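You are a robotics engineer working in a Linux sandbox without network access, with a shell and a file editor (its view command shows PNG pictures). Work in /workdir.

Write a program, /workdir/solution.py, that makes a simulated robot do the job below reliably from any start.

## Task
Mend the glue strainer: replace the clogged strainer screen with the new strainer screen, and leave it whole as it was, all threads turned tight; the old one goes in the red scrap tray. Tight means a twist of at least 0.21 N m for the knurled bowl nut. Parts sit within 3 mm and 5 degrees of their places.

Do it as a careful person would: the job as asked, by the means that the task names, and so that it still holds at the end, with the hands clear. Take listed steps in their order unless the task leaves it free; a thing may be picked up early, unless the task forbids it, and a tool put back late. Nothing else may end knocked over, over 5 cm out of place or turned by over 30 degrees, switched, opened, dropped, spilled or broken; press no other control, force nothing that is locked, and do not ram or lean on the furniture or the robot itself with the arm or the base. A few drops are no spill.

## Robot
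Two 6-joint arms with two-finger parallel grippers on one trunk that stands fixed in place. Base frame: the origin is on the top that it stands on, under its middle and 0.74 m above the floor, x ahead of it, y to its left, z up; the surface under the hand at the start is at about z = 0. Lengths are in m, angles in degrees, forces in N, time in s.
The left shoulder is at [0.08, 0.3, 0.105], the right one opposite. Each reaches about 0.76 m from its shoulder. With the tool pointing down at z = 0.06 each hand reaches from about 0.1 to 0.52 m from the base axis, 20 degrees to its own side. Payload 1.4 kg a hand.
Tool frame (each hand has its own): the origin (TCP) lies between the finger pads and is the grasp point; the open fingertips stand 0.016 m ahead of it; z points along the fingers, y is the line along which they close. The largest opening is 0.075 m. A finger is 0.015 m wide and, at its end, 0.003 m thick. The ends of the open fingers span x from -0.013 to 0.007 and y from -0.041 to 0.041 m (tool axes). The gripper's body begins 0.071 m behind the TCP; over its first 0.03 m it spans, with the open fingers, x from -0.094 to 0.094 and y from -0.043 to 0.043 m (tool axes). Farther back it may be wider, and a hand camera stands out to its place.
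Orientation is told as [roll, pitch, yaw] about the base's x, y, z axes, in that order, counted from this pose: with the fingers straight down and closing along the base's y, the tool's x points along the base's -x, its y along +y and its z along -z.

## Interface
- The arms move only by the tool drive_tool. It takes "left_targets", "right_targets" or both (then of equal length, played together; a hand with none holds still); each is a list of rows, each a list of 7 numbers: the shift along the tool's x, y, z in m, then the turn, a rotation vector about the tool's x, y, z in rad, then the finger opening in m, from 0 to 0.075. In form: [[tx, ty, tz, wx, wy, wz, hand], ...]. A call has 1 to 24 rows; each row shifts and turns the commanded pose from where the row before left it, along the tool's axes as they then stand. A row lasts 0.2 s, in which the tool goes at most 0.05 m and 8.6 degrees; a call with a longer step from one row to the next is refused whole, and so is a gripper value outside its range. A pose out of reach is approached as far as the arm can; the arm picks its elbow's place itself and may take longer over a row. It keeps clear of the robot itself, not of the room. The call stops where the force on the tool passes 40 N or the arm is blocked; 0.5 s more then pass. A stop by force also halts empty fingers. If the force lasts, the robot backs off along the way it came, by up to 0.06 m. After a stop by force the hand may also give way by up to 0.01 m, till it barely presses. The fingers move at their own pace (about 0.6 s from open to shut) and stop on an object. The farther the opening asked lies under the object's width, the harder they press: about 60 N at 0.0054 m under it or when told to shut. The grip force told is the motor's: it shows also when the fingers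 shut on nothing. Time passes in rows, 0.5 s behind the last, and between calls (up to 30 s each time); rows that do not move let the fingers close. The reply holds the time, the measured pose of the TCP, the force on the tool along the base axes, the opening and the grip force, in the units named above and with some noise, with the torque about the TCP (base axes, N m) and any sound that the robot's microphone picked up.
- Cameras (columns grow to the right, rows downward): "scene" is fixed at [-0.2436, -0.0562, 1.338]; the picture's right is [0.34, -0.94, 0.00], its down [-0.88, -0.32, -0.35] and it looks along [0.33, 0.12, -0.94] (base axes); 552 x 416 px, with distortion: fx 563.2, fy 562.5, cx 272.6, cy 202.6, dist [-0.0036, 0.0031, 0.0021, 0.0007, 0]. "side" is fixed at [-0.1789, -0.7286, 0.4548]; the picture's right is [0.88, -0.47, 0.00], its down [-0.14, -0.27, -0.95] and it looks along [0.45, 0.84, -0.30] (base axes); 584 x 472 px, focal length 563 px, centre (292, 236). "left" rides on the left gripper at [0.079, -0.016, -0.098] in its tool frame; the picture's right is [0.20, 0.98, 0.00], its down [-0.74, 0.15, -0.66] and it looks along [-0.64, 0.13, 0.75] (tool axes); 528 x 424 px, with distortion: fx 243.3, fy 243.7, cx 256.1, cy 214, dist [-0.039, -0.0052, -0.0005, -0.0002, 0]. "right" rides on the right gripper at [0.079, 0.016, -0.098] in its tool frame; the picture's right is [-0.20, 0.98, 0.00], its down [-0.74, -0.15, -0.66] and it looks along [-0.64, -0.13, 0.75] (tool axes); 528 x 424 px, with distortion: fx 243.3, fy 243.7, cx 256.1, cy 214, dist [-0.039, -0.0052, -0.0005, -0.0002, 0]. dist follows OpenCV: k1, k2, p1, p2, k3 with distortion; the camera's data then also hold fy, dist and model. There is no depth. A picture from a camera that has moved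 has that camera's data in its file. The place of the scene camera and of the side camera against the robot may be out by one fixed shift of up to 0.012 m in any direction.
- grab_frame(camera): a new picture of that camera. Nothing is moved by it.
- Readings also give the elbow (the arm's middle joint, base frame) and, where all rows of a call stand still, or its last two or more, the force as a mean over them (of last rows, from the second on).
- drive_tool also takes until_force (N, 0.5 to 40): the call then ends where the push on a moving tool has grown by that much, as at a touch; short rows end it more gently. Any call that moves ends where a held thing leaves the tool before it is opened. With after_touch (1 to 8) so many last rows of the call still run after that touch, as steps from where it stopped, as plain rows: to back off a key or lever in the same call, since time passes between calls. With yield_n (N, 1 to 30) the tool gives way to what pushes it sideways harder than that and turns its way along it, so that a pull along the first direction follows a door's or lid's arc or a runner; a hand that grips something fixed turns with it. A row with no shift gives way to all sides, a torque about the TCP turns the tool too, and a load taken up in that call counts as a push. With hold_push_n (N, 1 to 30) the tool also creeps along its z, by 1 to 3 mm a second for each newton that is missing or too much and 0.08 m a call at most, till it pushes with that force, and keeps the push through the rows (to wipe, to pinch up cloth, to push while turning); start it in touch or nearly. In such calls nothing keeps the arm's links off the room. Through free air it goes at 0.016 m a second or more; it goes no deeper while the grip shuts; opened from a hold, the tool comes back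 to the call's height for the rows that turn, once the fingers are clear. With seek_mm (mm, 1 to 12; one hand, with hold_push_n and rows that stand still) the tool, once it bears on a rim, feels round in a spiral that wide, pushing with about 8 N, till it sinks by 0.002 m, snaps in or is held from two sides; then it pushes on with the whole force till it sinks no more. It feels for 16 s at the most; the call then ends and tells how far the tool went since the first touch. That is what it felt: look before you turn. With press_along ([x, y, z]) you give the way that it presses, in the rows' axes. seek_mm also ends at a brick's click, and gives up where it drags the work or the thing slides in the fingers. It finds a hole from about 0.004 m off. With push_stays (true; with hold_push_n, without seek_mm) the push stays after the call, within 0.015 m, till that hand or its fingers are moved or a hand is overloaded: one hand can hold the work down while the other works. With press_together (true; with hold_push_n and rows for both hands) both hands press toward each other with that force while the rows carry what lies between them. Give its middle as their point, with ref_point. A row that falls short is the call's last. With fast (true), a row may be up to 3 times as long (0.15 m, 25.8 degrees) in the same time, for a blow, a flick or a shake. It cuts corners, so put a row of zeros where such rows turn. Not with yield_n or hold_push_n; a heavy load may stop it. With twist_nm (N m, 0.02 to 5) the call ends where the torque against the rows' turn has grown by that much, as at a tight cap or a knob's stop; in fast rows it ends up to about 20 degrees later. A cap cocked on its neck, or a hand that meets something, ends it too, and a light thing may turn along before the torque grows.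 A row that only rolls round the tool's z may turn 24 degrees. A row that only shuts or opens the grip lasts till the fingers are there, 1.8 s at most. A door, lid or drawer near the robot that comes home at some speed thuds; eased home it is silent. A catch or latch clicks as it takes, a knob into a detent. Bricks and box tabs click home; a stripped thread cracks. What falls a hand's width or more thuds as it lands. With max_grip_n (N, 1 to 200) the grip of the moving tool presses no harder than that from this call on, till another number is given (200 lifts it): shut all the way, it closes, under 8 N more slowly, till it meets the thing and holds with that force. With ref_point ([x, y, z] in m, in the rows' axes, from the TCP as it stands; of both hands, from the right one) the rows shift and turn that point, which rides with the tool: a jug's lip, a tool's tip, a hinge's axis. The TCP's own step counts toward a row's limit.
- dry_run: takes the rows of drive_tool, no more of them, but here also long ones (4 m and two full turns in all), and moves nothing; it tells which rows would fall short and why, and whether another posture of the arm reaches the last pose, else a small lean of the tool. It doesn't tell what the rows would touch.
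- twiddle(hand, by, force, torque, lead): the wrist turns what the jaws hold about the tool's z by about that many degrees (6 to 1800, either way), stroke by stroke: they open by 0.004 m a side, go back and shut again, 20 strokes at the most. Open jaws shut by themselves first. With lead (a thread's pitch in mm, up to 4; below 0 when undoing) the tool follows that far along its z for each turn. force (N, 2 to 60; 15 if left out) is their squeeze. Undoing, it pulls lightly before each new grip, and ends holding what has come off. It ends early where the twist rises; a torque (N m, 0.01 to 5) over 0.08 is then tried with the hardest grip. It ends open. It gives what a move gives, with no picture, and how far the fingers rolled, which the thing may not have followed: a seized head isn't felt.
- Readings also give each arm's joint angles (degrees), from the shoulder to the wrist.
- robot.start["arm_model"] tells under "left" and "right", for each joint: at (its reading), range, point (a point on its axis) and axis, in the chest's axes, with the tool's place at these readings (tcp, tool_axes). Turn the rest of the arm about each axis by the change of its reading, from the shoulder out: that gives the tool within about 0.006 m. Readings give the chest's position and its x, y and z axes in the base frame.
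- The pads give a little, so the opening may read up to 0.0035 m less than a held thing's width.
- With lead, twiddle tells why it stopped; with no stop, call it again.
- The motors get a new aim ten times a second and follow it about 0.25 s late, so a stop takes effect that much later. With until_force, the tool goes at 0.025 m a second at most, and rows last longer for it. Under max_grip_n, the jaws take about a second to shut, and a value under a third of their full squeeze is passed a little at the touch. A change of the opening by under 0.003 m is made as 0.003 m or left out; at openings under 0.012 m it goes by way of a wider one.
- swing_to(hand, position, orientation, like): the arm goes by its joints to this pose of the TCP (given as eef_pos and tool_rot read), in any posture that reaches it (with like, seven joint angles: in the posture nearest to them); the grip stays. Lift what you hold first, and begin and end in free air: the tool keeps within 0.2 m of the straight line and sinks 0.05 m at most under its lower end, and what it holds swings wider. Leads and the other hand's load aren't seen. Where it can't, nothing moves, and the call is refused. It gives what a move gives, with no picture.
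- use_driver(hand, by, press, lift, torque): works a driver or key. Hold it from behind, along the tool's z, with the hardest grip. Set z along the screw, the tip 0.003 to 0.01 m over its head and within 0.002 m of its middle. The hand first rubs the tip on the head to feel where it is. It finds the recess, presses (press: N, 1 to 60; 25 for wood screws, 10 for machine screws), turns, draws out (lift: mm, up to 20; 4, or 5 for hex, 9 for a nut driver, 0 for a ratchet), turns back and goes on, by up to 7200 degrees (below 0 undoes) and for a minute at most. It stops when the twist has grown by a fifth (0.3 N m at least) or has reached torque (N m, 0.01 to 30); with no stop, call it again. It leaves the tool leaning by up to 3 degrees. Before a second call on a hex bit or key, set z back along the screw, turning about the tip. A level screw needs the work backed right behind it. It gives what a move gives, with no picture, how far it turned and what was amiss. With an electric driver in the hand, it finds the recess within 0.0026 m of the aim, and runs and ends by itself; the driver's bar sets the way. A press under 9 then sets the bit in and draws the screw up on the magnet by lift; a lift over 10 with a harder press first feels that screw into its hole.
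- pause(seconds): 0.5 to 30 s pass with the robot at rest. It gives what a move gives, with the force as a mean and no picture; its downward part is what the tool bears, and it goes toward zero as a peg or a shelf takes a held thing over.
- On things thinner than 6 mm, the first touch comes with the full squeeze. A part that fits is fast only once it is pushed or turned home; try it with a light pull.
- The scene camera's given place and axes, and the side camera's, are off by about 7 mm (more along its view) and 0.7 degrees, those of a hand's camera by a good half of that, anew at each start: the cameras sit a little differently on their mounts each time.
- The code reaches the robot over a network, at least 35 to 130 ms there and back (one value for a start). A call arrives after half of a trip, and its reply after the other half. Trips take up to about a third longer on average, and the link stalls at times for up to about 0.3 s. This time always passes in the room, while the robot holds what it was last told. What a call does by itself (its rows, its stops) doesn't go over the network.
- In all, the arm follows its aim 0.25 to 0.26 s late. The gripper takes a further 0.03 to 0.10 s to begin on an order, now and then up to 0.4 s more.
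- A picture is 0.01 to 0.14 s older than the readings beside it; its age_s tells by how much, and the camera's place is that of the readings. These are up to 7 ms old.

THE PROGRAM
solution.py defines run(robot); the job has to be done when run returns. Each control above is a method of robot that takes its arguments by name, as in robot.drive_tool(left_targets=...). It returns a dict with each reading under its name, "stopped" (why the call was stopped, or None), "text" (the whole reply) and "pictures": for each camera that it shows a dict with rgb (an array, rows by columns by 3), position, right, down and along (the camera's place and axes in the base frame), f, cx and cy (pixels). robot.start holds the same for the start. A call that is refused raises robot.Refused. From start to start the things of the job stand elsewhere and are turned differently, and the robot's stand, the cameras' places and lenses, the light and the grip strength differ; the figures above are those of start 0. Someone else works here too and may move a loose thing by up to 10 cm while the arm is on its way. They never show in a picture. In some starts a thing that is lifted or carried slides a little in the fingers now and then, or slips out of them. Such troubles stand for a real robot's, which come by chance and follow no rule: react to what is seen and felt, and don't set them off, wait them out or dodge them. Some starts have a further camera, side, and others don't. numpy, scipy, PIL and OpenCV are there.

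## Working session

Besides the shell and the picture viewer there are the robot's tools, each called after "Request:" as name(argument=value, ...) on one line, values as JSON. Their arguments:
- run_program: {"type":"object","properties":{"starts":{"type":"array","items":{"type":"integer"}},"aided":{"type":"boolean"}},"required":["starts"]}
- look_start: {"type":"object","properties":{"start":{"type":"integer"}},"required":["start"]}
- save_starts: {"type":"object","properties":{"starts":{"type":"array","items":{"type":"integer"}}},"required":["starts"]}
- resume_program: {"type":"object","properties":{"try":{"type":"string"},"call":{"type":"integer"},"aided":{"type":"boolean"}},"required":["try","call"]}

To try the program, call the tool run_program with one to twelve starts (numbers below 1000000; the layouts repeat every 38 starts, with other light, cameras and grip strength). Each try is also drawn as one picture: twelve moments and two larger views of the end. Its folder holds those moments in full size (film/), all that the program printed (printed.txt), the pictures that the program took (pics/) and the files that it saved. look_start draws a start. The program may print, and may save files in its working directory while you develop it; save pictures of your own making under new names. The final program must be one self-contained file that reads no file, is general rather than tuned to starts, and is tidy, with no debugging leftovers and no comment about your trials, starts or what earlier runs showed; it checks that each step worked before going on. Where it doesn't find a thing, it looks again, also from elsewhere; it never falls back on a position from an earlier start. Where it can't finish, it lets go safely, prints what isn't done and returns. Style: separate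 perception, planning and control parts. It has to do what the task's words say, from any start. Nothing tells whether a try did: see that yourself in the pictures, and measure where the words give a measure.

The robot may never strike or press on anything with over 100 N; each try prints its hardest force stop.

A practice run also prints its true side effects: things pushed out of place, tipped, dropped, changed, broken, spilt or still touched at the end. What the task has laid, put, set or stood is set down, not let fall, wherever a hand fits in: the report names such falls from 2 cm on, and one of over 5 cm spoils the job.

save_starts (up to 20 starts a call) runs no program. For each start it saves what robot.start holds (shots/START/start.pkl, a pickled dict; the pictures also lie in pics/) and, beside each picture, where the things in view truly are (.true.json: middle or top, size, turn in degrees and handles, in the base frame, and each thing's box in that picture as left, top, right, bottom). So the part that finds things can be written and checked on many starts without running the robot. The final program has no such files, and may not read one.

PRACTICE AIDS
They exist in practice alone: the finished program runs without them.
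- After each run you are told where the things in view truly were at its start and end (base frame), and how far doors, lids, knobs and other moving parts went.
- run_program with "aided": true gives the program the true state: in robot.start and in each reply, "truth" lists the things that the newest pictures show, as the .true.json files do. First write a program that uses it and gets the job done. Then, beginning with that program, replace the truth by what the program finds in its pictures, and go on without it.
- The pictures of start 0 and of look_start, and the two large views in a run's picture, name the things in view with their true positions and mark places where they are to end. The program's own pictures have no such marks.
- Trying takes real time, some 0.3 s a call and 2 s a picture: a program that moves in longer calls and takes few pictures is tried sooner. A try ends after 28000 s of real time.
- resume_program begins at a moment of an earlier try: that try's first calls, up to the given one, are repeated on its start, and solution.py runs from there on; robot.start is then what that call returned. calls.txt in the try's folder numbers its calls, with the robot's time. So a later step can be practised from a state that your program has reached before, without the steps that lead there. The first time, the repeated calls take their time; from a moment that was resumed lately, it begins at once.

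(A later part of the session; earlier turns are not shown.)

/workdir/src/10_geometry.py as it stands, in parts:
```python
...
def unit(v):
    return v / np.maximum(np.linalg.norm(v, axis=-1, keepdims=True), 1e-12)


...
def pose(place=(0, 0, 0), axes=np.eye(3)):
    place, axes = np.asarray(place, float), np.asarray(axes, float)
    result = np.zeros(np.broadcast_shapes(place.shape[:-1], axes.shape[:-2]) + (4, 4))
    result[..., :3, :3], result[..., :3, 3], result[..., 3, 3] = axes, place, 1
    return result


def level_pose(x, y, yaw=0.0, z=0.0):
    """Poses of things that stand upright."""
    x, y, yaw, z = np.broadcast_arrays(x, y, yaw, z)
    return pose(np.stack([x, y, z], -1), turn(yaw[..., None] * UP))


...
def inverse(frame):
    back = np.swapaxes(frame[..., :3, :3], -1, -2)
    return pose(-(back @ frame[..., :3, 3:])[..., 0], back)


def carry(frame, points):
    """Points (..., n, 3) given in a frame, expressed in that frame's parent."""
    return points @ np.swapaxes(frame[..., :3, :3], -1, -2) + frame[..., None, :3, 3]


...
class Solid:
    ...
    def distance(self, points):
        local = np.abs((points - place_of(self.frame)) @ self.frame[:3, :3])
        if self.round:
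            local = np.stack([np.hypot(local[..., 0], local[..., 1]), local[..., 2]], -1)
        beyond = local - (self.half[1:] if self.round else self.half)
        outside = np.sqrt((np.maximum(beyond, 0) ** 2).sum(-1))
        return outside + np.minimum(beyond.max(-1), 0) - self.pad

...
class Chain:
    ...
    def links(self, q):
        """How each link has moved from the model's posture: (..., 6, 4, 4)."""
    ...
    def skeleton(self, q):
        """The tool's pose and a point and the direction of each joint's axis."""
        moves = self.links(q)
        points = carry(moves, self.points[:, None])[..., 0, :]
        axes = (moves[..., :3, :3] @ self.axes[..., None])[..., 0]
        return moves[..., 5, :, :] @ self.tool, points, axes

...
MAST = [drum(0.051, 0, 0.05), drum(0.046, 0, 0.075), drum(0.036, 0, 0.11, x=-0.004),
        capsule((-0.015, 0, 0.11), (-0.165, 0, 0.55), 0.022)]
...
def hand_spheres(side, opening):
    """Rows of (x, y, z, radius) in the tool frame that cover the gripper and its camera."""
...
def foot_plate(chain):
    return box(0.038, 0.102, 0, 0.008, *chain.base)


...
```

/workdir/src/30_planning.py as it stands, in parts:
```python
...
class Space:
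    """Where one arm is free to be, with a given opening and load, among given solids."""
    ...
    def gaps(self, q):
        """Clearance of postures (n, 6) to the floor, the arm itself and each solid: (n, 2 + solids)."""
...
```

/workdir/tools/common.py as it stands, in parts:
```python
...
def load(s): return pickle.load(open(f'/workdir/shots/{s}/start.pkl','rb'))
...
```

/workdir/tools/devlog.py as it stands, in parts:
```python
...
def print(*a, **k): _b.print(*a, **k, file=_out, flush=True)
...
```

```bash
cd /workdir && cat src/10_geometry.py; cat /tmp/g1.py /tmp/g2.py /tmp/g3.py; cat tools/x_guard.py tools/x_drop.py
```

```text
# ======================================================================================
# Geometry
# ======================================================================================

FINGERS_DOWN = np.diag([-1.0, 1.0, -1.0])


def unit(v):
    return v / np.maximum(np.linalg.norm(v, axis=-1, keepdims=True), 1e-12)


def wrap(angle):
    return (angle + np.pi) % (2 * np.pi) - np.pi


def turn(vector):
    """Rotation matrices of rotation vectors."""
    vector = np.array(vector, float)
    matrices = Rotation.from_rotvec(vector.reshape(-1, 3)).as_matrix()
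    return matrices.reshape(vector.shape + (3,))


def turn_vector(matrix):
    """Rotation vectors of rotation matrices."""
    vectors = Rotation.from_matrix(matrix.reshape(-1, 3, 3)).as_rotvec()
    return vectors.reshape(matrix.shape[:-1])


def pose(place=(0, 0, 0), axes=np.eye(3)):
    place, axes = np.asarray(place, float), np.asarray(axes, float)
    result = np.zeros(np.broadcast_shapes(place.shape[:-1], axes.shape[:-2]) + (4, 4))
    result[..., :3, :3], result[..., :3, 3], result[..., 3, 3] = axes, place, 1
    return result


def level_pose(x, y, yaw=0.0, z=0.0):
    """Poses of things that stand upright."""
    x, y, yaw, z = np.broadcast_arrays(x, y, yaw, z)
    return pose(np.stack([x, y, z], -1), turn(yaw[..., None] * UP))


def place_of(frame):
    return frame[..., :3, 3]


def yaw_of(frame):
    return np.arctan2(frame[..., 1, 0], frame[..., 0, 0])


def apart(frame, other):
    """The level distance between two poses."""
    return np.linalg.norm(frame[:2, 3] - other[:2, 3])


def inverse(frame):
    back = np.swapaxes(frame[..., :3, :3], -1, -2)
    return pose(-(back @ frame[..., :3, 3:])[..., 0], back)


def carry(frame, points):
    """Points (..., n, 3) given in a frame, expressed in that frame's parent."""
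    return points @ np.swapaxes(frame[..., :3, :3], -1, -2) + frame[..., None, :3, 3]


def nudge(frame, step):
    """A pose shifted by step[:3] and turned about its origin by step[3:], in parent axes."""
    step = np.asarray(step, float)
    return pose(place_of(frame) + step[..., :3], turn(step[..., 3:]) @ frame[..., :3, :3])


def step_between(start, end):
    """The nudge that takes start to end."""
    change = end[..., :3, :3] @ np.swapaxes(start[..., :3, :3], -1, -2)
    return np.concatenate([place_of(end) - place_of(start), turn_vector(change)], -1)


def raised(frame, height):
    return pose(place_of(frame) + np.multiply.outer(height, UP), frame[..., :3, :3])


def squared_up(axes):
    """The rotation matrix nearest to three rounded axes, given as rows."""
    u, _, vt = np.linalg.svd(np.transpose(axes))
    return u @ vt


@dataclass
class Solid:
    """A box, or a cylinder along its z, grown all round by `pad`."""
    frame: np.ndarray
    half: tuple
    round: bool = False
    pad: float = 0.0

    def moved(self, frame):
        return Solid(frame @ self.frame, self.half, self.round, self.pad)

    def distance(self, points):
        local = np.abs((points - place_of(self.frame)) @ self.frame[:3, :3])
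        if self.round:
            local = np.stack([np.hypot(local[..., 0], local[..., 1]), local[..., 2]], -1)
        beyond = local - (self.half[1:] if self.round else self.half)
        outside = np.sqrt((np.maximum(beyond, 0) ** 2).sum(-1))
        return outside + np.minimum(beyond.max(-1), 0) - self.pad

    def corners(self):
        """Points whose convex hull is about the solid."""
        x, y, z = np.add(self.half, self.pad)
        if self.round:
            rim = [(x * np.cos(a), x * np.sin(a)) for a in np.arange(24) * np.pi / 12]
        else:
            rim = [(x, y), (-x, y), (-x, -y), (x, -y)]
        return carry(self.frame, np.array([(*xy, h) for xy in rim for h in (-z, z)]))


def box(half_x, half_y, bottom, top, x=0.0, y=0.0):
    return Solid(pose((x, y, (bottom + top) / 2)), (half_x, half_y, (top - bottom) / 2))


def drum(radius, bottom, top, x=0.0, y=0.0):
    return Solid(pose((x, y, (bottom + top) / 2)), (radius, radius, (top - bottom) / 2), True)


def capsule(start, end, radius):
    span = np.subtract(end, start)
    axes = Rotation.align_vectors([unit(span)], [UP])[0].as_matrix()
    return Solid(pose(np.add(start, end) / 2, axes), (0, 0, np.linalg.norm(span) / 2), True, radius)


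class Chain:
    """The six joints of an arm as its motors know them."""
    JOINTS = [0, 1, 3, 4, 5, 6]

    def __init__(self, start, side):
        model, chest = start["arm_model"][side], np.array(start["chest position"])
        self.zero = np.array(model["at"])[self.JOINTS] * DEG
        self.low, self.high = np.array(model["range"])[self.JOINTS].T * DEG
        self.points = np.array(model["point"])[self.JOINTS] + chest
        self.axes = unit(np.array(model["axis"])[self.JOINTS])
        self.cross = np.cross(np.eye(3), self.axes[:, None])
        self.tool = pose(model["tcp"] + chest, squared_up(model["tool_axes"]))
        self.base = self.points[0, :2]

    def moved(self, frame):
        other = copy.copy(self)
        other.points, other.axes = carry(frame, self.points), self.axes @ frame[:3, :3].T
        other.cross = np.cross(np.eye(3), other.axes[:, None])
        other.tool, other.base = frame @ self.tool, other.points[0, :2]
        return other

    def links(self, q):
        """How each link has moved from the model's posture: (..., 6, 4, 4)."""
        angle = (q - self.zero)[..., None, None]
        axes = np.eye(3) + np.sin(angle) * self.cross + (1 - np.cos(angle)) * (self.cross @ self.cross)
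        moves = pose(self.points - (axes @ self.points[..., None])[..., 0], axes)
        for i in range(1, 6):
            moves[..., i, :, :] = moves[..., i - 1, :, :] @ moves[..., i, :, :]
        return moves

    def forward(self, q):
        return self.links(q)[..., 5, :, :] @ self.tool

    def skeleton(self, q):
        """The tool's pose and a point and the direction of each joint's axis."""
        moves = self.links(q)
        points = carry(moves, self.points[:, None])[..., 0, :]
        axes = (moves[..., :3, :3] @ self.axes[..., None])[..., 0]
        return moves[..., 5, :, :] @ self.tool, points, axes

    def bearing(self, place):
        """The direction in which a place lies from this arm's foot."""
        return np.arctan2(place[..., 1] - self.base[1], place[..., 0] - self.base[0])

    def solve(self, goal, seed=None):
        """Joint angles for tool poses, with the elbow up; NaN where there are none."""
        q = np.zeros(goal.shape[:-2] + (6,))
        if seed is None:
            q[...] = np.array([0, 10, 100, 60, 90, 0]) * DEG
            q[..., 0] = self.bearing(place_of(goal)) * self.axes[0, 2]
        else:
            q[...] = seed
        for _ in range(20):
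            tool, points, axes = self.skeleton(q)
            miss = step_between(tool, goal) * [1, 1, 1, 0.2, 0.2, 0.2]
            if np.abs(miss).max() < 1e-6:
                break
            rates = np.concatenate([np.cross(axes, place_of(tool)[..., None, :] - points), 0.2 * axes], -1)
            normal = rates @ np.swapaxes(rates, -1, -2) + 1e-5 * np.eye(6)
            change = np.linalg.solve(normal, rates @ miss[..., None])[..., 0]
            q += change / np.maximum(1, np.abs(change).max(-1, keepdims=True) / 0.5)
        q[np.abs(miss).max(-1) > 1e-4] = np.nan
        return q

    def levers(self, q):
        """The lever with which the hand's weight turns each joint."""
        tool, points, axes = self.skeleton(q)
        middle = carry(tool, np.array([[-0.044, 0, -0.12]]))
        return (axes * np.cross(middle - points, -UP)).sum(-1)


@dataclass(eq=False)
class Thing:
    """Something that stands on the top. Its frame lies in its underside."""
    name: str
    body: list          # solids in that frame


STANDING, LYING, FLIPPED = 0.0, np.pi / 2, np.pi       # tilts of a part about its frame's y


@dataclass(eq=False)
class Part:
    """A round part of the strainer. Its frame is level and lies under its middle, however it is tilted."""
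    name: str
    radius: float
    height: float
    hole: float         # radius of the hole in its top
    hub: float          # height of a narrower lower end
    seat: float         # height of its underside in the whole strainer
    entry: float        # height of its underside from which on it has to be well centred
    reach: float        # height above its underside down to which the fingertips go
    tint: str           # how it stands out, see TINTS
    squeeze: float      # grip force, N
    pitch: float        # the hand's lean that suits it best
    one_way: bool       # whether its two ends differ
    tilt: float = STANDING

    def is_clear(self):
        return self.tint == "glassy"

    def lies(self):
        return abs(np.sin(self.tilt)) > abs(np.cos(self.tilt))

    def top(self):
        return abs(np.cos(self.tilt)) * self.height + abs(np.sin(self.tilt)) * 2 * self.radius

    def tilted(self, tilt):
        return replace(self, tilt=tilt)

    def shape(self):
        """Where its underside and its axis are in its frame."""
        axes = turn([0, self.tilt, 0])
        return pose(self.top() / 2 * UP - self.height / 2 * axes[:, 2], axes)

    @property
    def body(self):
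        return [drum(self.radius, 0, self.height).moved(self.shape())]


def strainer_parts():
    """The parts on the stud from the bottom up, and the new screen."""
    def part(name, sizes, tint, squeeze, pitch, one_way=False):
        return Part(name, *np.array(sizes) * MM, tint, squeeze, pitch * DEG, one_way)

    stack = [part("clogged screen", (17.4, 62, 13.4, 0, 42, 50, 34), "brass", 25, 20),
             part("retainer", (18.4, 11, 4.8, 0, 104, 144, 1.5), "blue", 35, 10),
             part("bowl", (27.6, 82, 4.8, 0, 42, 66, 50), "glassy", 25, 25, one_way=True),
             part("collar", (12.35, 9, 4.8, 0, 124, 144, 1.5), "red", 35, 10),
             part("nut", (15.9, 18, 4.1, 5, 133, 144, 3), "brass", 60, 10, one_way=True)]
    return stack, part("new screen", (17.4, 62, 13.4, 0, 42, 50, 34), "any", 25, 20)


HUB_RADIUS = 8.3 * MM
BOWL_WALL, BOWL_TOP, BOWL_PLAY = 2.5 * MM, 6 * MM, 7.7 * MM      # the play is that round the screen
STUD_RADIUS, STUD_TOP = 4 * MM, 143.4 * MM
THREAD_PITCH, THREAD_TURNS = 1.25 * MM, 6
STUD = drum(STUD_RADIUS, 0.042, STUD_TOP)
ROUND_STUD = drum(0.035, 0.042, 0.15)       # where a lost part may be caught
STRAINER = Thing("strainer", [box(0.045, 0.060, 0, 0.009), box(0.034, 0.036, 0, 0.042),
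                              box(0.010, 0.073, 0.014, 0.034), drum(0.0315, 0.042, 0.049), STUD])

TRAY_HALF, TRAY_FLOOR, TRAY_HEIGHT = (0.065, 0.055), 0.004, 0.030
TRAY = Thing("scrap tray", [wall for side in (-1, 1) for wall in (
    box(2 * MM, TRAY_HALF[1], 0, TRAY_HEIGHT, x=side * (TRAY_HALF[0] - 2 * MM)),
    box(TRAY_HALF[0], 2 * MM, 0, TRAY_HEIGHT, y=side * (TRAY_HALF[1] - 2 * MM)))])

# The leaflet's frame lies in the middle of its front edge, x pointing to its back.
LEAFLET_HALF_WIDTH, LEAFLET_LENGTH = 0.21, 0.306
LEAFLET_BOARD = pose(axes=turn([0, 30 * DEG, 0]))
LEAFLET = Thing("leaflet", [box(0.004, LEAFLET_HALF_WIDTH, 0, LEAFLET_LENGTH, x=0.004).moved(LEAFLET_BOARD),
                            box(0.097, LEAFLET_HALF_WIDTH, 0, 0.006, x=0.097),
                            box(0.020, 0.175, 0, 0.19, x=0.13)])

BENCH = np.array([(-0.23, 0.42), (-0.62, 0.62)])    # how far the top reaches from the strainer, in x and y

MAST = [drum(0.051, 0, 0.05), drum(0.046, 0, 0.075), drum(0.036, 0, 0.11, x=-0.004),
        capsule((-0.015, 0, 0.11), (-0.165, 0, 0.55), 0.022)]

FINGER_TIP = 16 * MM
FULL_OPENING = 0.075


def hand_spheres(side, opening):
    """Rows of (x, y, z, radius) in the tool frame that cover the gripper and its camera."""
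    spheres = []
    for z, back, radius in [(14, -5, 2), (8, -8, 2.5), (0, -15, 3), (-10, -24, 4), (-22, -35, 6),
                            (-36, -50, 9), (-52, -80, 12)]:
        front = 8 - radius
        for x in np.linspace(back, front, int((front - back) / (2 * radius + 6)) + 2):
            spheres += [(x, s * (opening / MM / 2 + radius), z, radius) for s in (-1, 1)]
    spheres += [(x, y, -90, 21) for x in (-74, -44, -13) for y in (-26, 0, 26)]
    spheres += [(-44, 0, z, 35) for z in (-125, -160, -195)] + [(-80, 0, -122, 22)]
    spheres += [(x, 0, -133 + x / 5, 9) for x in (0, 16, 32, 48, 64)]
    spheres += [(84, -16 if side == "left" else 16, -109, 19)]
    return np.array(spheres) * MM


def part_spheres(part, in_hand):
    """Rows of (x, y, z, radius) in the tool frame that cover a held part."""
    size = min(part.height / 2, part.radius / 2)
    heights = np.linspace(size, part.height - size, int(part.height / size / 2))
    centres = [((part.radius - size) * np.cos(a), (part.radius - size) * np.sin(a), z)
               for a in np.arange(8) * np.pi / 4 for z in heights]
    return np.c_[carry(in_hand @ part.shape(), np.array(centres)), np.full(len(centres), size)]


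def foot_plate(chain):
    return box(0.038, 0.102, 0, 0.008, *chain.base)


def arm_capsules(chain, q, whole=True):
    """An arm as an obstacle; without `whole`, just what its own hand can run into."""
    tool, points, _ = chain.skeleton(q)
    solids = [capsule([*chain.base, 0], points[0], 0.045), capsule(points[0], points[1], 0.045),
              capsule(points[1], points[2], 0.04)]
    if whole:
        hand = carry(tool, np.array([(-44, 0, -195), (-44, 0, -70), (-20, -45, -55), (-20, 45, -55),
                                     (0, -38, 5), (0, 38, 5), (0, 0, -130), (84, 0, -109)]) * MM)
        solids += [capsule(points[2], points[3], 0.07), capsule(points[3], points[4], 0.055),
                   capsule(hand[0], hand[1], 0.06), capsule(hand[2], hand[4], 0.03),
                   capsule(hand[3], hand[5], 0.03), capsule(hand[6], hand[7], 0.035)]
    return solids


import sys; sys.path.insert(0,'/workdir/tools')
from common import *
import re
g=src('00','10','20','21','22','23','30'); globals().update(g)
np.set_printoptions(precision=0,suppress=True,linewidth=200)
st=calls('024_start0')[0][2]; model=ArmModel(st,'left'); ch=model.chain
O=[]
for r in ('024_start0','024_start1'): O+=pickle.load(open(f'/workdir/runs/{r}/guard.pkl','rb'))[2]
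ok,bad=[],[]
for p,t in O:
    m=re.search(r"\(row (\d+): ([^;]*); short by ([\d.]+)",t)
    if not m: ok+=list(p[8:]); continue
    i=int(m[1])-1
    if 'body' in m[2] and i>8: ok+=list(p[8:i]); bad.append(p[i])
ok,bad=np.array(ok),np.array(bad)
pickle.dump((ok,bad),open('/tmp/guard.pkl','wb'))
sp=Space(model,MAST+[foot_plate(ch)],0.05)
G=lambda q: sp.gaps(q)[:,1:]*1e3
gb,go=G(bad),G(ok)
print(len(ok),len(bad))
print('bad: min gap percentiles',np.percentile(gb.min(1),[1,10,25,50,75,90,97,100]))
print('ok: min gap percentiles',np.percentile(go.min(1),[0,1,3,10,25]))
for i in np.argsort(-gb.min(1))[:25]: print(bad[i]/DEG,place_of(ch.forward(bad[i]))*1e3,gb[i])
print('max elbow ok',np.sort(ok[:,2])[-10:]/DEG)
exec(open('/tmp/g1.py').read().split('O=[]')[0])
ok,bad=pickle.load(open('/tmp/guard.pkl','rb'))
H=hand_spheres('left',0.05); H=np.vstack([H,[[0,0,0,0]]*2])
def table(q):
    tool,points,_=ch.skeleton(q); hand=carry(tool,H[:,:3]); R=H[:,3].copy(); hand[:,-2]=points[:,4]; hand[:,-1]=points[:,3]; R[-2:]=0.045,0.042; cols=[]
    for start,end,radius in [(points[:,0]*[1,1,0],points[:,0],0.048),(points[:,0],points[:,1],0.048),(points[:,1],points[:,2],0.038)]:
        span,off=(end-start)[:,None],hand-start[:,None]; al=np.clip((off*span).sum(-1)/(span**2).sum(-1),0,1)
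        cols.append(np.linalg.norm(off-al[...,None]*span,axis=-1)-radius-R)
    cols+=[s.distance(hand)-R for s in MAST+[foot_plate(ch)]]
    return np.stack(cols,-1)*1e3
tb,to=table(bad),table(ok)
groups={'tip':(H[:,2]>-0.015)&(H[:,3]>0),'finger':(H[:,2]<=-0.015)&(H[:,2]>-0.06),'rail':np.isclose(H[:,2],-0.09),'body':(H[:,2]<-0.1)&(H[:,0]<-0.03),'cam':(H[:,2]<-0.1)&(H[:,0]>-0.03),'wrist':H[:,3]==0}
names=['col','sh','upper','m1','m2','m3','mpole','plate']
print('least gaps among OK postures (0.3 percentile)'); print(' '*7,names)
B=np.stack([tb[:,m].min(1) for m in groups.values()],1); A=np.stack([to[:,m].min(1) for m in groups.values()],1)
lim=np.percentile(A,0.1,axis=0)
for n,l in zip(groups,lim): print('%-7s'%n,l)
import collections
k=(B-np.minimum(lim,40)).reshape(len(B),-1); w=k.argmin(1)
print(collections.Counter((list(groups)[i//8],names[i%8]) for i in w).most_common(12)); print('excess',np.percentile(k.min(1),[10,50,75,90,97]))
import sys; sys.path.insert(0,'/workdir/tools')
from common import *
for r in sys.argv[1:]:
    L=calls(r); n=0
    for i,(name,kw,rep) in enumerate(L):
        if isinstance(rep,dict):
            k=[k for k in rep if 'out of reach' in k]
            if k:
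                n+=1
                if n>5: continue
                s=k[0].split()[0]; o='left' if s=='right' else 'right'
                print(r,i,s,rep[s+'_eef_pos'],np.round(rep[s+'_tool_rot']),np.round(rep[s+'_joint angles']),'other',np.round(rep[o+'_joint angles'])[:4],len(kw[s+'_targets']),str(rep[k[0]])[-110:])

def _run(robot):
    import pickle
    job = Job(robot); arm = job.arms[0]; ch = arm.chain; rng = np.random.default_rng(int(abs(robot.start['left_eef_pos'][2]) * 1e5)); out = []
    space = Space(arm.model, MAST, 0.05)
    while len(out) < 450:
        near_mast = rng.random() < 0.25
        r, a = rng.uniform(0.04, 0.2), rng.uniform(-150, 150) * DEG
        c = np.zeros(2) if near_mast else ch.base
        place = np.array([c[0] + r * np.cos(a), c[1] + r * np.sin(a), rng.uniform(0.012, 0.08)])
        goal = pose(place, tool_axes(ch.bearing(place) + rng.uniform(-130, 130) * DEG, rng.uniform(-50, 50) * DEG))
        q = space.solve(goal[None])[0]
        if not np.isfinite(q).all(): continue
        via = q.copy(); via[1:3] = [15 * DEG, 75 * DEG]
        path = np.vstack([np.linspace(arm.read, via, 7)[1:], via + (q - via) * (1 - np.linspace(1, 0, 19)[1:, None] ** 1.6)])
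        aims = ch.forward(path); here = arm.aim; rows = []
        for aim in aims:
            change = inverse(here) @ aim; here = aim
            rows.append([*place_of(change).tolist(), *turn_vector(change[:3, :3]).tolist(), 0.05])
        try: text = robot._r.dry_run(left_targets=rows)['text']
        except robot.Refused as e: text = 'REFUSED ' + str(e)
        out.append((path, text))
    pickle.dump((robot.start['arm_model'], robot.start['chest position'], out), open('guard.pkl', 'wb'))
    for p, t in out[:12]: print(t[:400])

# ---- dev: let parts go on purpose, to see how they come to rest
import zlib as _z
_rng = np.random.default_rng(_z.crc32(repr(_time.time()).encode()))
_D = {'left': None, 'chance': 1.0, 'count': 0, 'most': 99}
_send = Arm.send
def _dropping(self, aims, **options):
    job = _D.get('job')
    if self.load is None or self.load in job.scene.stack or options or job.scene.knows(self.load):
        if self.load is None: _D['left'] = None
        return _send(self, aims, **options)
    if _D['left'] is None:
        _D['left'] = (_rng.uniform(0.03, 0.12) if _rng.random() < 0.6 else _rng.uniform(0.12, 0.3)) if _rng.random() < _D['chance'] and _D['count'] < _D['most'] else 1e9
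    aims = np.array(aims); path = np.cumsum(np.linalg.norm(np.diff(np.vstack([place_of(self.aim)[None], place_of(aims)]), axis=0), axis=1))
    if path[-1] < _D['left']:
        _D['left'] -= path[-1]; return _send(self, aims, **options)
    i = int(np.argmax(path >= _D['left'])); _D['left'] = 1e9; _D['count'] += 1
    rows, ends = zip(*self.rows_to(aims[:i + 3])); rows = [list(r) for r in rows]
    for r in rows[max(len(rows) - 3, 0):]: r[6] = round(min(2 * self.load.radius + 0.008, 0.075), 4)
    for k in range(0, len(rows), 24): self.take_reading(self.robot.drive_tool(**{f"{self.side}_targets": rows[k:k + 24]}))
    self.aim = self.chain.forward(self.read); self.lead = np.zeros(6)
    _send(self, [self.aim] * 3)
    return 'INJECTED: the held thing left the tool'
Arm.send = _dropping
_init = Job.__init__
def _init2(self, robot): _init(self, robot); _D['job'] = self
Job.__init__ = _init2
```

```bash
cd /workdir && export OMP_NUM_THREADS=1; python /tmp/g1.py | head -40; python /tmp/g2.py; python /tmp/g3.py 023_start85 025_start96 025_start99 025_start100; ls runs | tail -30
```

```text
8508 362
bad: min gap percentiles [-21. -12.  -6.   2.   9.  23.  31.  84.]
ok: min gap percentiles [-16.  -0.   7.  21.  43.]
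[85. 44. 58. 77. 91. 76.] [  60. -154.   65.] [183.  86.  84.  89.  99. 250.]
[ 89.  21. 100.  24.  63. -34.] [  17. -161.   69.] [219.  49.  43.  55.  74. 240.]
[-105.  -12.  134.   68.   78.   42.] [ 87. 444.  62.] [ 41. 329. 312. 293. 233.  41.]
[-107.  -22.  148.   52.  110.  -91.] [-82. 424.  38.] [ 43. 300. 282. 261. 206.  40.]
[-59. -14. 136.  66. 104. -40.] [ 68. 448.  61.] [ 40. 321. 304. 284. 214.  40.]
[-108.  -22.  150.   50.  117.  -94.] [-100.  417.   44.] [ 41. 301. 283. 262. 207.  38.]
[-111.   -5.  132.   73.   73.   26.] [ 81. 431.  67.] [ 37. 352. 336. 318. 260.  41.]
[ 65.  -5. 139.  66.  63.  49.] [ 12. 151.  56.] [41. 63. 61. 69. 88. 37.]
[ 68. -16. 147.  53.  68.  78.] [ 21. 124.  34.] [49. 44. 48. 60. 64. 36.]
[ 85.   2. 136.  71. 112. -35.] [156. 204.  54.] [33. 65. 47. 35. 54. 39.]
[-51. -19. 141.  65. 108. -57.] [ 69. 450.  60.] [ 32. 307. 290. 269. 194.  40.]
[ 70. -11. 134.  66.  82.  26.] [ 66. 160.  53.] [ 48.  76.  73.  83. 105.  31.]
[94. 37. 71. 46. 99. 21.] [  32. -196.   64.] [205.  62.  43.  31.  41. 263.]
[-65.   1. 136.  65. 114. -37.] [ 29. 451.  46.] [ 50. 368. 353. 337. 284.  30.]
[-71. -18. 147.  59.  72.  60.] [179. 383.  33.] [ 29. 308. 290. 269. 198.  36.]
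[-70. -16. 143.  54.  94. -64.] [ 64. 460.  20.] [ 50. 316. 298. 278. 209.  28.]
[-66.  19. 119.  83. 105. -16.] [ 62. 440.  65.] [ 28. 365. 369. 380. 365.  44.]
[-65.  11. 132.  74.  75.  18.] [149. 360.  44.] [ 27. 314. 319. 330. 330.  30.]
[-97. -31. 138.  68.  79. -65.] [ 34. 440.  73.] [ 27. 263. 243. 220. 165.  50.]
[ 58. -31. 150.  56.  56. -84.] [ 89. 146.  30.] [ 27.  90.  80.  81. 103.  29.]
[ 85. -24. 141.  62.  96. -50.] [123. 173.  51.] [29. 78. 71. 79. 92. 27.]
[-123.   -7.  132.   75.   82.   19.] [ 36. 408.  69.] [ 26. 329. 329. 311. 253.  43.]
[-119.   -7.  131.   76.   81.   23.] [ 46. 413.  71.] [ 26. 334. 329. 311. 252.  46.]
[-100.  -28.  139.   73.   71. -102.] [ 49. 442.  62.] [ 26. 276. 257. 235. 179.  39.]
[ 32. -13. 149.  64.  46.  60.] [ 66. 129.  77.] [ 26.  72.  74.  86. 112.  37.]
max elbow ok [156. 156. 156. 157. 157. 157. 158. 159. 161. 162.]
least gaps among OK postures (0.3 percentile)
        ['col', 'sh', 'upper', 'm1', 'm2', 'm3', 'mpole', 'plate']
tip     [16.  7. 17.  9.  1.  0.  7.  8.]
finger  [27.  4. 14. 18.  9.  6.  6. 26.]
rail    [43.  9. 19. 48. 33. 15.  7. 53.]
body    [74. 36. 46. 69. 54. 36. 11. 84.]
cam     [16. -4. -3. 41. 19.  3. -1. 51.]
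wrist   [111.  68.  73.  86.  65.  42.  16. 120.]
[(('finger', 'sh'), 55), (('cam', 'upper'), 47), (('cam', 'sh'), 34), (('finger', 'plate'), 23), (('tip', 'plate'), 21), (('finger', 'upper'), 20), (('tip', 'sh'), 17), (('finger', 'col'), 16), (('cam', 'mpole'), 16), (('body', 'sh'), 13), (('finger', 'm3'), 12), (('rail', 'mpole'), 9)]
excess [-14.  -3.   4.  13.  20.]
023_start85 487 left [0.1127, 0.4403, 0.0434] [  5. -44.   2.] [-104.  -29.    0.  149.   66.   46. -103.] other [-60. -14.   0. 104.] 5 row 2 (row 2: the arm would meet the robot's body; short by 0.005 m and 0.0 degrees)
023_start85 500 left [0.1136, 0.4404, 0.0447] [  4. -44.   0.] [-104.  -27.    0.  148.   67.   46. -105.] other [-60. -14.   0. 104.] 5 row 1 (row 1: the arm would meet the robot's body; short by 0.003 m and 0.0 degrees)
023_start85 513 left [0.1132, 0.4386, 0.0455] [  4. -44.   0.] [-104.  -28.    0.  148.   67.   46. -105.] other [-60. -14.   0. 104.] 5 row 1 (row 1: the arm would meet the robot's body; short by 0.005 m and 0.0 degrees)
023_start85 526 left [0.113, 0.439, 0.0453] [  5. -44.   0.] [-104.  -28.    0.  148.   67.   46. -104.] other [-60. -14.   0. 104.] 5 row 1 (row 1: the arm would meet the robot's body; short by 0.004 m and 0.0 degrees)
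023_start85 539 left [0.1144, 0.4403, 0.0438] [  5. -44.  -0.] [-103.  -28.    0.  148.   66.   46. -104.] other [-60. -14.   0. 104.] 5 row 2 (row 2: the arm would meet the robot's body; short by 0.006 m and 0.0 degrees)
025_start96 291 left [0.1307, -0.2094, 0.0713] [   0.  -33. -101.] [ 80.  36.   0.  72.  41.  79. -18.] other [-60. -15.   0. 104.] 5 row 4 (row 4: the arm would meet the robot's body; short by 0.009 m and 0.0 degrees)
025_start96 297 left [0.1267, -0.2356, 0.0811] [   1.  -44. -102.] [ 80.  33.   0.  80.  25.  76. -16.] other [-60. -15.   0. 104.] 5 row 3 (row 3: the arm would meet the robot's body; short by 0.009 m and 0.0 degrees)
025_start96 303 left [0.1259, -0.2374, 0.0794] [   1.  -48. -102.] [ 80.  30.   0.  87.  16.  75. -15.] other [-60. -15.   0. 104.] 5 row 3 (row 3: the arm would meet the robot's body; short by 0.01 m and 0.0 degrees)
025_start96 309 left [0.1324, -0.2118, 0.0712] [   1.  -33. -101.] [ 80.  36.   0.  72.  40.  80. -18.] other [-60. -15.   0. 104.] 5 row 4 (row 4: the arm would meet the robot's body; short by 0.007 m and 0.0 degrees)
025_start96 315 left [0.1285, -0.21, 0.0731] [   0.  -33. -102.] [ 80.  36.   0.  72.  41.  79. -18.] other [-60. -15.   0. 104.] 5 row 4 (row 4: the arm would meet the robot's body; short by 0.009 m and 0.0 degrees)
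025_start99 342 right [0.0874, 0.1847, 0.0818] [  3. -30.  70.] [87. 30.  0. 79. 41. 96. 15.] other [-58. -14.   0. 103.] 8 row 1 (row 1: the arm would meet the robot's body; short by 0.007 m and 0.0 degrees)
025_start99 357 right [0.0873, 0.1909, 0.0816] [  4. -36.  70.] [88. 27.  0. 86. 32. 97. 15.] other [-58. -15.   0. 104.] 5 row 4 (row 4: the arm would meet the robot's body; short by 0.004 m and 0.0 degrees)
025_start99 372 right [0.0885, 0.194, 0.0813] [  4. -36.  70.] [88. 27.  0. 85. 33. 97. 15.] other [-58. -14.   0. 103.] 5 row 4 (row 4: the arm would meet the robot's body; short by 0.004 m and 0.0 degrees)
025_start99 389 right [0.088, 0.1934, 0.0814] [  4. -36.  70.] [88. 27.  0. 86. 32. 97. 15.] other [-58. -15.   0. 103.] 7 row 1 (row 1: the arm would meet the robot's body; short by 0.006 m and 0.0 degrees)
025_start99 404 right [0.0872, 0.1941, 0.0817] [  3. -36.  70.] [88. 27.  0. 85. 33. 97. 15.] other [-58. -15.   0. 104.] 5 row 4 (row 4: the arm would meet the robot's body; short by 0.006 m and 0.0 degrees)
025_start100 417 left [0.0745, 0.1563, 0.0562] [   2.  -13. -141.] [ 87. -32.   0. 142.  60.  81. -53.] other [-58. -15.   0. 103.] 7 row 6 (row 6: the arm would meet the robot's body; short by 0.011 m and 0.0 degrees)
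025_start100 430 left [0.07, 0.1556, 0.0369] [ -3. -17. -40.] [ 85. -35.   0. 148.  53. 100.  44.] other [-58. -15.   0. 103.] 4 row 2 (row 2: the arm would meet the robot's body; short by 0.005 m and 0.0 degrees)
025_start100 443 right [0.0767, 0.17, 0.0568] [ -1. -27. 119.] [ 86.  32.   0.  81.  44.  76. -30.] other [-58. -14.   0. 103.] 7 row 6 (row 6: the arm would meet the robot's body; short by 0.008 m and 0.0 degrees)
025_start100 458 left [0.0721, 0.1544, 0.0252] [ -3. -12. -40.] [ 80. -29.   0. 148.  50.  96.  40.] other [-58. -15.   0. 104.] 2 row 1 (row 1: the arm would meet the robot's body; short by 0.003 m and 0.0 degrees)
025_start100 468 left [0.0797, 0.1607, 0.0632] [   2.  -31. -162.] [  62.  -30.    0.  141.   72.   59. -100.] other [-58. -15.   0. 104.] 7 row 5 (row 5: the arm would meet the robot's body; short by 0.011 m and 0.0 degrees)
022_start56
022_start57
022_start58
022_start68
023_start76
023_start77
023_start78
023_start79
023_start80
023_start81
023_start82
023_start83
023_start85
023_start86
023_start87
023_start88
024_start0
024_start1
025_start100
025_start89
025_start90
025_start91
025_start92
025_start93
025_start94
025_start95
025_start96
025_start97
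025_start98
025_start99
```

```bash
cd /workdir && export OMP_NUM_THREADS=1; cat > /tmp/g4.py <<'EOF'
exec(open('/tmp/g1.py').read().split('O=[]')[0])
from scipy.optimize import minimize
ok,bad=pickle.load(open('/tmp/guard.pkl','rb'))
sp=Space(model,MAST+[foot_plate(ch)],0.05)
ok=ok[sp.gaps(ok)[:,1:].min(1)<0.07]
bad=bad[sp.gaps(bad)[:,1:].min(1)<0.06]
print(len(ok),len(bad))
H=hand_spheres('left',0.05)
Q=np.vstack([ok,bad]); y=np.r_[np.zeros(len(ok)),np.ones(len(bad))]
L=ch.links(Q); tool,points,_=ch.skeleton(Q); hand=carry(tool,H[:,:3]); R=H[:,3]
# hand points in the frames of base, shoulder, upper arm
base=hand-[*ch.base,0]
w=Q[:,0]*ch.axes[0,2]
Fs=level_pose(ch.base[0],ch.base[1],w)
sh=carry(inverse(Fs),hand)
d=unit(points[:,2]-points[:,1]); yy=Fs[:,:3,1]; Fu=pose(points[:,1],np.stack([np.cross(yy,d),yy,d],-1)); up=carry(inverse(Fu),hand)
mast=np.min([s.distance(hand) for s in MAST[:3]],0); pole=MAST[3].distance(hand)
print('points',ch.points*1e3)
def bx(p,hx,hy,lo,hi,x=0):
    b=np.abs(p-[x,0,(lo+hi)/2])-[hx,hy,(hi-lo)/2]
    return np.sqrt((np.maximum(b,0)**2).sum(-1))+np.minimum(b.max(-1),0)
grp=np.where(H[:,2]>-0.015,0,np.where(H[:,2]>-0.06,1,np.where(np.isclose(H[:,2],-0.09),2,np.where(H[:,0]<-0.03,3,4))))
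names='phx phy ph bhx bhy bh shx shy slo shi uhx uhy ux mast pole g0 g1 g2 g3 g4'.split()
p0=np.array([38,102,8,45,45,70,40,50,80,150,30,40,0,0,0,10,10,10,10,10.])
def cols(p):
    p=p*1e-3; r=R+p[15:][grp]
    return np.stack([(c-r).min(1) for c in (bx(base,p[0],p[1],0,p[2]),bx(base,p[3],p[4],0,p[5]),bx(sh,p[6],p[7],p[8],p[9]),bx(up,p[10],p[11],0,0.27,p[12]),mast-p[13],pole-p[14])],1)*1e3
def loss(p):
    g=cols(p).min(1)
    return np.logaddexp(0,np.where(y,g,-g)/2).dot(np.where(y,3,1))+0.002*((p-p0)**2).sum()
r=minimize(loss,p0,method='Powell',options=dict(maxiter=4,xtol=0.05))
print(r.fun,dict(zip(names,np.round(r.x))))
g=cols(r.x); gm=g.min(1)
print('bad',np.percentile(gm[y==1],[10,50,75,90,97,100]),'ok',np.percentile(gm[y==0],[0,0.5,1,3,10]))
import collections; print(collections.Counter(g[y==1].argmin(1)))
EOF
time python /tmp/g4.py
```

```text
3856 361
points [[ 60. 300.  64.]
 [ 80. 300. 105.]
 [194. 299. 343.]
 [446. 297. 352.]
 [484. 297. 277.]
 [444. 297. 242.]]
1300.1150595742117 {'phx': np.float64(12.0), 'phy': np.float64(110.0), 'ph': np.float64(51.0), 'bhx': np.float64(37.0), 'bhy': np.float64(64.0), 'bh': np.float64(84.0), 'shx': np.float64(-9.0), 'shy': np.float64(38.0), 'slo': np.float64(80.0), 'shi': np.float64(149.0), 'uhx': np.float64(30.0), 'uhy': np.float64(25.0), 'ux': np.float64(5.0), 'mast': np.float64(-12.0), 'pole': np.float64(-5.0), 'g0': np.float64(6.0), 'g1': np.float64(21.0), 'g2': np.float64(13.0), 'g3': np.float64(11.0), 'g4': np.float64(3.0)}
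bad [-17.  -6.  -2.   3.   8.  52.] ok [-22. -11.  -8.  -4.   5.]
Counter({np.int64(3): 137, np.int64(1): 86, np.int64(0): 52, np.int64(5): 46, np.int64(4): 39, np.int64(2): 1})
real	0m36.892s
user	0m36.709s
sys	0m0.140s
```

```bash
cd /workdir && for s in 023_start85 025_start96 025_start99 025_start100; do echo == $s; grep -E "found|TROUBLE|DROP|grip |Stopped|Done|aside" runs/$s/printed.txt | tail -26 | cut -c1-190; done
```

```text
== 023_start85
Stopped: the left arm was held up: left hand out of reach, approached as far as the arm ca | troubles 14
== 025_start96
Stopped: the left arm was held up: left hand out of reach, approached as far as the arm ca | troubles 12
== 025_start99
Stopped: the right arm was held up: right hand out of reach, approached as far as the arm  | troubles 15
== 025_start100
Stopped: there is no place for the nut. Not done: the nut is not in its place; the nut has | troubles 21
```

```bash
cd /workdir && export OMP_NUM_THREADS=1; cat tools/brief.py; ls runs/025_start96; cat tools/devlog.py | head -80; cat /tmp/r1.py; cat tools/replay.py
```

```text
"""One line per trouble of the given runs; with a second argument only for those that stopped or had other troubles."""
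import sys,glob,re
for d in sorted(glob.glob('/workdir/runs/'+sys.argv[1]+'_*'),key=lambda d:int(re.findall(r'\d+',d)[-1])):
    L=open(d+'/out.txt').read().splitlines(); step=''; out=[]; last=None
    done=any(l.startswith('Done') for l in L)
    for l in L:
        if ' STEP ' in l: step=l.split('STEP part')[1].replace(' goal','')
        if 'INJECTED' in l: continue
        if re.search('TROUBLE|DROP|NOTE|Error',l):
            if ' DROP ' in l: l=l.split('|')[0]+'->'+l.split('|')[-1]
            w=l.split(None,3); t=w[3].replace('TROUBLE what ','!! ').replace('NOTE what ','').replace('; the commanded pose is now the measured one','')
            t=re.sub(r'(\d)\.\d*(?=[ \]])',r'\1',t); t=re.sub(r'\[ +','[',re.sub(' +',' ',t))
            if t!=last and (not done or len(sys.argv)<3 or t.startswith(('!!','DROP'))): out.append('   %s %s%s'%(w[0],t[:150],' <'+step if t.startswith('!!') else ''))
            last=t
    print('==',d.split('/')[-1],'Done' if done else [l[:90] for l in L if l.startswith('Stopped')],L[-1][:10] if not L[-1].startswith('Done') else L[-2][:10]); print(*out,sep='\n') if out else None
calls.pkl
calls.txt
film
film.png
out.txt
pics
printed.txt
solution.py


import builtins as _b, pickle as _pk
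_out = open('out.txt', 'w')
def print(*a, **k): _b.print(*a, **k, file=_out, flush=True)
class _Rec:
    """Logs every call; can replay the first calls of an earlier log."""
    def __init__(s, robot, replay=None):
        s._r = robot; s.Refused = robot.Refused; s.start = robot.start; s._f = open('calls.pkl', 'wb'); s._replay = []
        if replay:
            L = []
            with open(replay[0], 'rb') as f:
                try:
                    while True: L.append(_pk.load(f))
                except EOFError: pass
            s.start = L[0][2]; s._replay = L[1:replay[1] + 1]
        s.n = 0; s.t = 0; s.truth = {}; s._note(('start', {}, s.start))
    def _note(s, e):
        _pk.dump(e, s._f); s._f.flush()
        if isinstance(e[2], dict):
            s.t = e[2].get('t', s.t)
            for t in e[2].get('truth', []): s.truth[t['name']] = t
    def __getattr__(s, name):
        def call(**kw):
            s.n += 1
            if s._replay:
                e = s._replay.pop(0); assert e[0] == name, ('replay diverged', s.n, e[0], name); r = e[2]
            else:
                try: r = getattr(s._r, name)(**kw)
                except s.Refused as x: r = str(x)
            s._note((name, kw, r))
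            if isinstance(r, str): raise s.Refused(r)
            return r
        return call
import sys; sys.path.insert(0,'/workdir/tools')
from common import *
L=calls(sys.argv[1]); a,b=int(sys.argv[2]),int(sys.argv[3]); side=sys.argv[4]; names=sys.argv[5:]
for n in range(a,b+1):
    k,kw,r=L[n]
    if isinstance(r,str): print(n,k,r); continue
    T=[(t['name'][:8],(np.array(t['centre'])*1e3).round().tolist(),round(t['tilt'])) for t in r.get('truth',[]) if any(x in t['name'] for x in names)]
    if k=='grab_frame': print(n,kw['camera'],T)
    else: print(n,r['t'],len(kw.get(side+'_targets',[])),{a:b for a,b in kw.items() if 'targets' not in a},r[side+'_eef_pos'],r[side+'_opening'],r[side+'_gripper_force'],r[side+'_force'],r['stopped'],r.get('sound',''),T)
"""Offline replay of a logged run with the solution it ran with (or the current src); collects hook data."""
import sys,os; sys.path.insert(0,'/workdir/tools')
from common import *
class Done(BaseException): pass
class Robot:
    class Refused(Exception): pass
    def __init__(s,L,upto): s.L=L; s.start=L[0][2]; s.n=0; s.upto=upto
    def __getattr__(s,name):
        def call(**kw):
            s.n+=1
            if s.n>=len(s.L) or s.n>s.upto: raise Done()
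            e=s.L[s.n]; assert e[0]==name,(s.n,e[0],name)
            if isinstance(e[2],str): raise s.Refused(e[2])
            return e[2]
        return call
def replay(run,hook=None,upto=10**9,code=None):
    d=rundir(run); L=calls(run); os.makedirs('/tmp/rp',exist_ok=True); os.chdir('/tmp/rp')
    import re
    text=re.sub(r'^REPLAY=.*\n','',open(code or d+'/solution.py').read(),flags=re.M)
    g={'__name__':'sol'}; import types; m=types.ModuleType('sol'); sys.modules['sol']=m; g=m.__dict__
    exec(compile(text,'solution.py','exec'),g)
    if hook: g['_HOOK'][0]=lambda tag,k: hook(g,g['_R'][0].n,tag,k)
    try: g['run'](Robot(L,upto))
    except Done: pass
    os.chdir('/workdir'); return g
```

```bash
cd /workdir && export OMP_NUM_THREADS=1; for s in 023_start85 025_start96 025_start99 025_start100; do echo == $s; grep -E "found|TROUBLE|DROP| grip |Stopped|Done|aside" runs/$s/out.txt | tail -22 | cut -c1-170; done
```

```text
== 023_start85
476 870.5 152 NOTE what found nut tilt 180.0 at [118.4 436.7  -0.7] yaw 0 true [126. 435.   9.] y109 t180
481 881.2 154 grip part nut side left room 0.011 play 0.01 tilt 180.0 pitch 45.0 heading -60.0
487 891.3 154 TROUBLE what the left arm was held up: left hand out of reach, approached as far as the arm can
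493 902.5 155 grip part nut side left room 0.0128 play 0.01 tilt 180.0 pitch 45.0 heading -60.0
500 914.5 156 TROUBLE what the left arm was held up: left hand out of reach, approached as far as the arm can
506 925.4 157 grip part nut side left room 0.0115 play 0.01 tilt 180.0 pitch 45.0 heading -60.0
513 937.4 158 TROUBLE what the left arm was held up: left hand out of reach, approached as far as the arm can
519 948.5 159 grip part nut side left room 0.0111 play 0.01 tilt 180.0 pitch 45.0 heading -60.0
526 960.4 160 TROUBLE what the left arm was held up: left hand out of reach, approached as far as the arm can
532 971.3 161 grip part nut side left room 0.0113 play 0.01 tilt 180.0 pitch 45.0 heading -60.0
539 983.5 161 TROUBLE what the left arm was held up: left hand out of reach, approached as far as the arm can
545 994.6 163 grip part nut side left room 0.0115 play 0.01 tilt 180.0 pitch 45.0 heading -60.0
552 1006.6 163 TROUBLE what the left arm was held up: left hand out of reach, approached as far as the arm can
558 1017.6 165 grip part nut side left room 0.0113 play 0.01 tilt 180.0 pitch 45.0 heading -60.0
565 1029.5 165 TROUBLE what the left arm was held up: left hand out of reach, approached as far as the arm can
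571 1040.6 167 grip part nut side left room 0.0108 play 0.01 tilt 180.0 pitch 45.0 heading -60.0
578 1052.6 167 TROUBLE what the left arm was held up: left hand out of reach, approached as far as the arm can
584 1063.7 169 grip part nut side left room 0.0118 play 0.01 tilt 180.0 pitch 45.0 heading -60.0
591 1075.9 169 TROUBLE what the left arm was held up: left hand out of reach, approached as far as the arm can
597 1086.8 170 grip part nut side left room 0.0115 play 0.01 tilt 180.0 pitch 45.0 heading -60.0
604 1098.9 171 TROUBLE what the left arm was held up: left hand out of reach, approached as far as the arm can
Stopped: the left arm was held up: left hand out of reach, approached as far as the arm can. Not done: the nut is not in its place; the nut has not been tightened
== 025_start96
283 585.5  91 NOTE what found new screen tilt 90.0 at [ 122.2 -231.1   -1.9] yaw 82 true [ 120. -233.   18.] y-10 t90
284 585.5  93 grip part new screen side left room 0.0016 play 0.004 tilt -90.0 pitch 35.0 heading -15.0423
291 607.9  94 TROUBLE what the left arm was held up: left hand out of reach, approached as far as the arm can
293 609.3  96 grip part new screen side left room -0.0019 play 0.004 tilt 90.0 pitch 45.0 heading -15.9052
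297 617.0  97 TROUBLE what the left arm was held up: left hand out of reach, approached as far as the arm can
299 618.2 100 grip part new screen side left room -0.0008 play 0.004 tilt 90.0 pitch 50.0 heading -16.0894
303 625.1 100 TROUBLE what the left arm was held up: left hand out of reach, approached as far as the arm can
305 626.4 103 grip part new screen side left room 0.0007 play 0.004 tilt -90.0 pitch 35.0 heading -15.6905
309 634.1 103 TROUBLE what the left arm was held up: left hand out of reach, approached as far as the arm can
311 635.5 105 grip part new screen side left room 0.0011 play 0.004 tilt -90.0 pitch 35.0 heading -15.9274
315 642.7 106 TROUBLE what the left arm was held up: left hand out of reach, approached as far as the arm can
317 644.2 108 grip part new screen side left room -0.0017 play 0.004 tilt 90.0 pitch 45.0 heading -15.9865
321 651.9 109 TROUBLE what the left arm was held up: left hand out of reach, approached as far as the arm can
323 653.1 111 grip part new screen side left room -0.0008 play 0.004 tilt 90.0 pitch 50.0 heading -16.1013
327 660.7 112 TROUBLE what the left arm was held up: left hand out of reach, approached as far as the arm can
329 661.9 114 grip part new screen side left room 0.0007 play 0.004 tilt -90.0 pitch 35.0 heading -16.1805
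333 669.6 114 TROUBLE what the left arm was held up: left hand out of reach, approached as far as the arm can
335 671.0 117 grip part new screen side left room 0.0013 play 0.004 tilt -90.0 pitch 35.0 heading -16.0003
339 678.7 117 TROUBLE what the left arm was held up: left hand out of reach, approached as far as the arm can
341 680.1 119 grip part new screen side left room -0.0026 play 0.004 tilt 90.0 pitch 50.0 heading -15.9401
345 688.3 120 TROUBLE what the left arm was held up: left hand out of reach, approached as far as the arm can
Stopped: the left arm was held up: left hand out of reach, approached as far as the arm can. Not done: the new screen is not in its place; the retainer is not in its plac
== 025_start99
342 687.0 109 TROUBLE what the right arm was held up: right hand out of reach, approached as far as the arm can
350 707.3 113 grip part retainer side right room 0.0031 play 0.006 tilt 90.0 pitch 35.0 heading -12.7465
357 728.7 114 TROUBLE what the right arm was held up: right hand out of reach, approached as far as the arm can
365 747.9 117 grip part retainer side right room 0.0032 play 0.006 tilt 90.0 pitch 35.0 heading -12.8497
372 769.2 119 TROUBLE what the right arm was held up: right hand out of reach, approached as far as the arm can
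380 788.7 122 grip part retainer side right room 0.0032 play 0.006 tilt 90.0 pitch 35.0 heading -13.0542
389 812.3 125 TROUBLE what the right arm was held up: right hand out of reach, approached as far as the arm can
397 831.7 128 grip part retainer side right room 0.0032 play 0.006 tilt 90.0 pitch 35.0 heading -12.8281
404 852.8 129 TROUBLE what the right arm was held up: right hand out of reach, approached as far as the arm can
412 872.0 132 grip part retainer side left room -0.0018 play 0.004 tilt 90.0 pitch -15.0 heading -32.8408
416 881.4 133 TROUBLE what the left arm was held up: left hand out of reach, approached as far as the arm can
422 890.4 135 grip part retainer side right room -0.0021 play 0.004 tilt 90.0 pitch 50.0 heading -11.1343
430 911.4 136 TROUBLE what the right arm was held up: right hand out of reach, approached as far as the arm can
438 931.2 139 grip part retainer side right room 0.0033 play 0.006 tilt 90.0 pitch 35.0 heading -13.1564
447 953.2 140 TROUBLE what the right arm was held up: right hand out of reach, approached as far as the arm can
455 972.8 143 grip part retainer side right room 0.0031 play 0.006 tilt 90.0 pitch 35.0 heading -12.4872
462 992.7 144 TROUBLE what the right arm was held up: right hand out of reach, approached as far as the arm can
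470 1012.4 147 grip part retainer side left room -0.0019 play 0.004 tilt 90.0 pitch -15.0 heading -33.1391
474 1021.6 148 TROUBLE what the left arm was held up: left hand out of reach, approached as far as the arm can
480 1030.6 150 grip part retainer side right room -0.0019 play 0.004 tilt 90.0 pitch 50.0 heading -11.0962
486 1050.7 152 TROUBLE what the right arm was held up: right hand out of reach, approached as far as the arm can
Stopped: the right arm was held up: right hand out of reach, approached as far as the arm can. Not done: the retainer is not in its place; the bowl is not in its place; t
== 025_start100
430 811.3 138 TROUBLE what the left arm was held up: left hand out of reach, approached as far as the arm can
436 819.8 140 grip part collar side right room 0.0136 play 0.01 tilt 0.0 pitch 25.0 heading 30.0
443 843.4 141 TROUBLE what the right arm was held up: right hand out of reach, approached as far as the arm can
451 864.6 143 grip part collar side left room 0.0067 play 0.01 tilt 0.0 pitch 10.0 heading 40.0
458 874.3 143 TROUBLE what the left arm was held up: left hand out of reach, approached as far as the arm can
464 882.6 145 grip part collar side left room 0.0077 play 0.01 tilt 0.0 pitch 30.0 heading -80.0
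468 890.0 146 TROUBLE what the left arm was held up: left hand out of reach, approached as far as the arm can
475 902.5 148 grip part collar side right room 0.0164 play 0.01 tilt 0.0 pitch 30.0 heading 10.0
501 943.0 151 grip part nut side left room 0.0233 play 0.01 tilt 180.0 pitch 45.0 heading -40.0
514 970.2 153 NOTE what aside nut tilt 180 -> -97 pitch -38 at [309.6 389.6   0. ]
517 979.7 154 TROUBLE what the place is not free
518 981.0 155 TROUBLE what there is no place for the nut
518 981.0 157 TROUBLE what there is no place for the nut
518 981.0 159 TROUBLE what there is no place for the nut
518 981.0 160 TROUBLE what there is no place for the nut
518 981.0 162 TROUBLE what there is no place for the nut
518 981.0 164 TROUBLE what there is no place for the nut
518 981.0 165 TROUBLE what there is no place for the nut
518 981.0 167 TROUBLE what there is no place for the nut
518 981.0 169 TROUBLE what there is no place for the nut
518 981.0 170 TROUBLE what there is no place for the nut
Stopped: there is no place for the nut. Not done: the nut is not in its place; the nut has not been tightened
```

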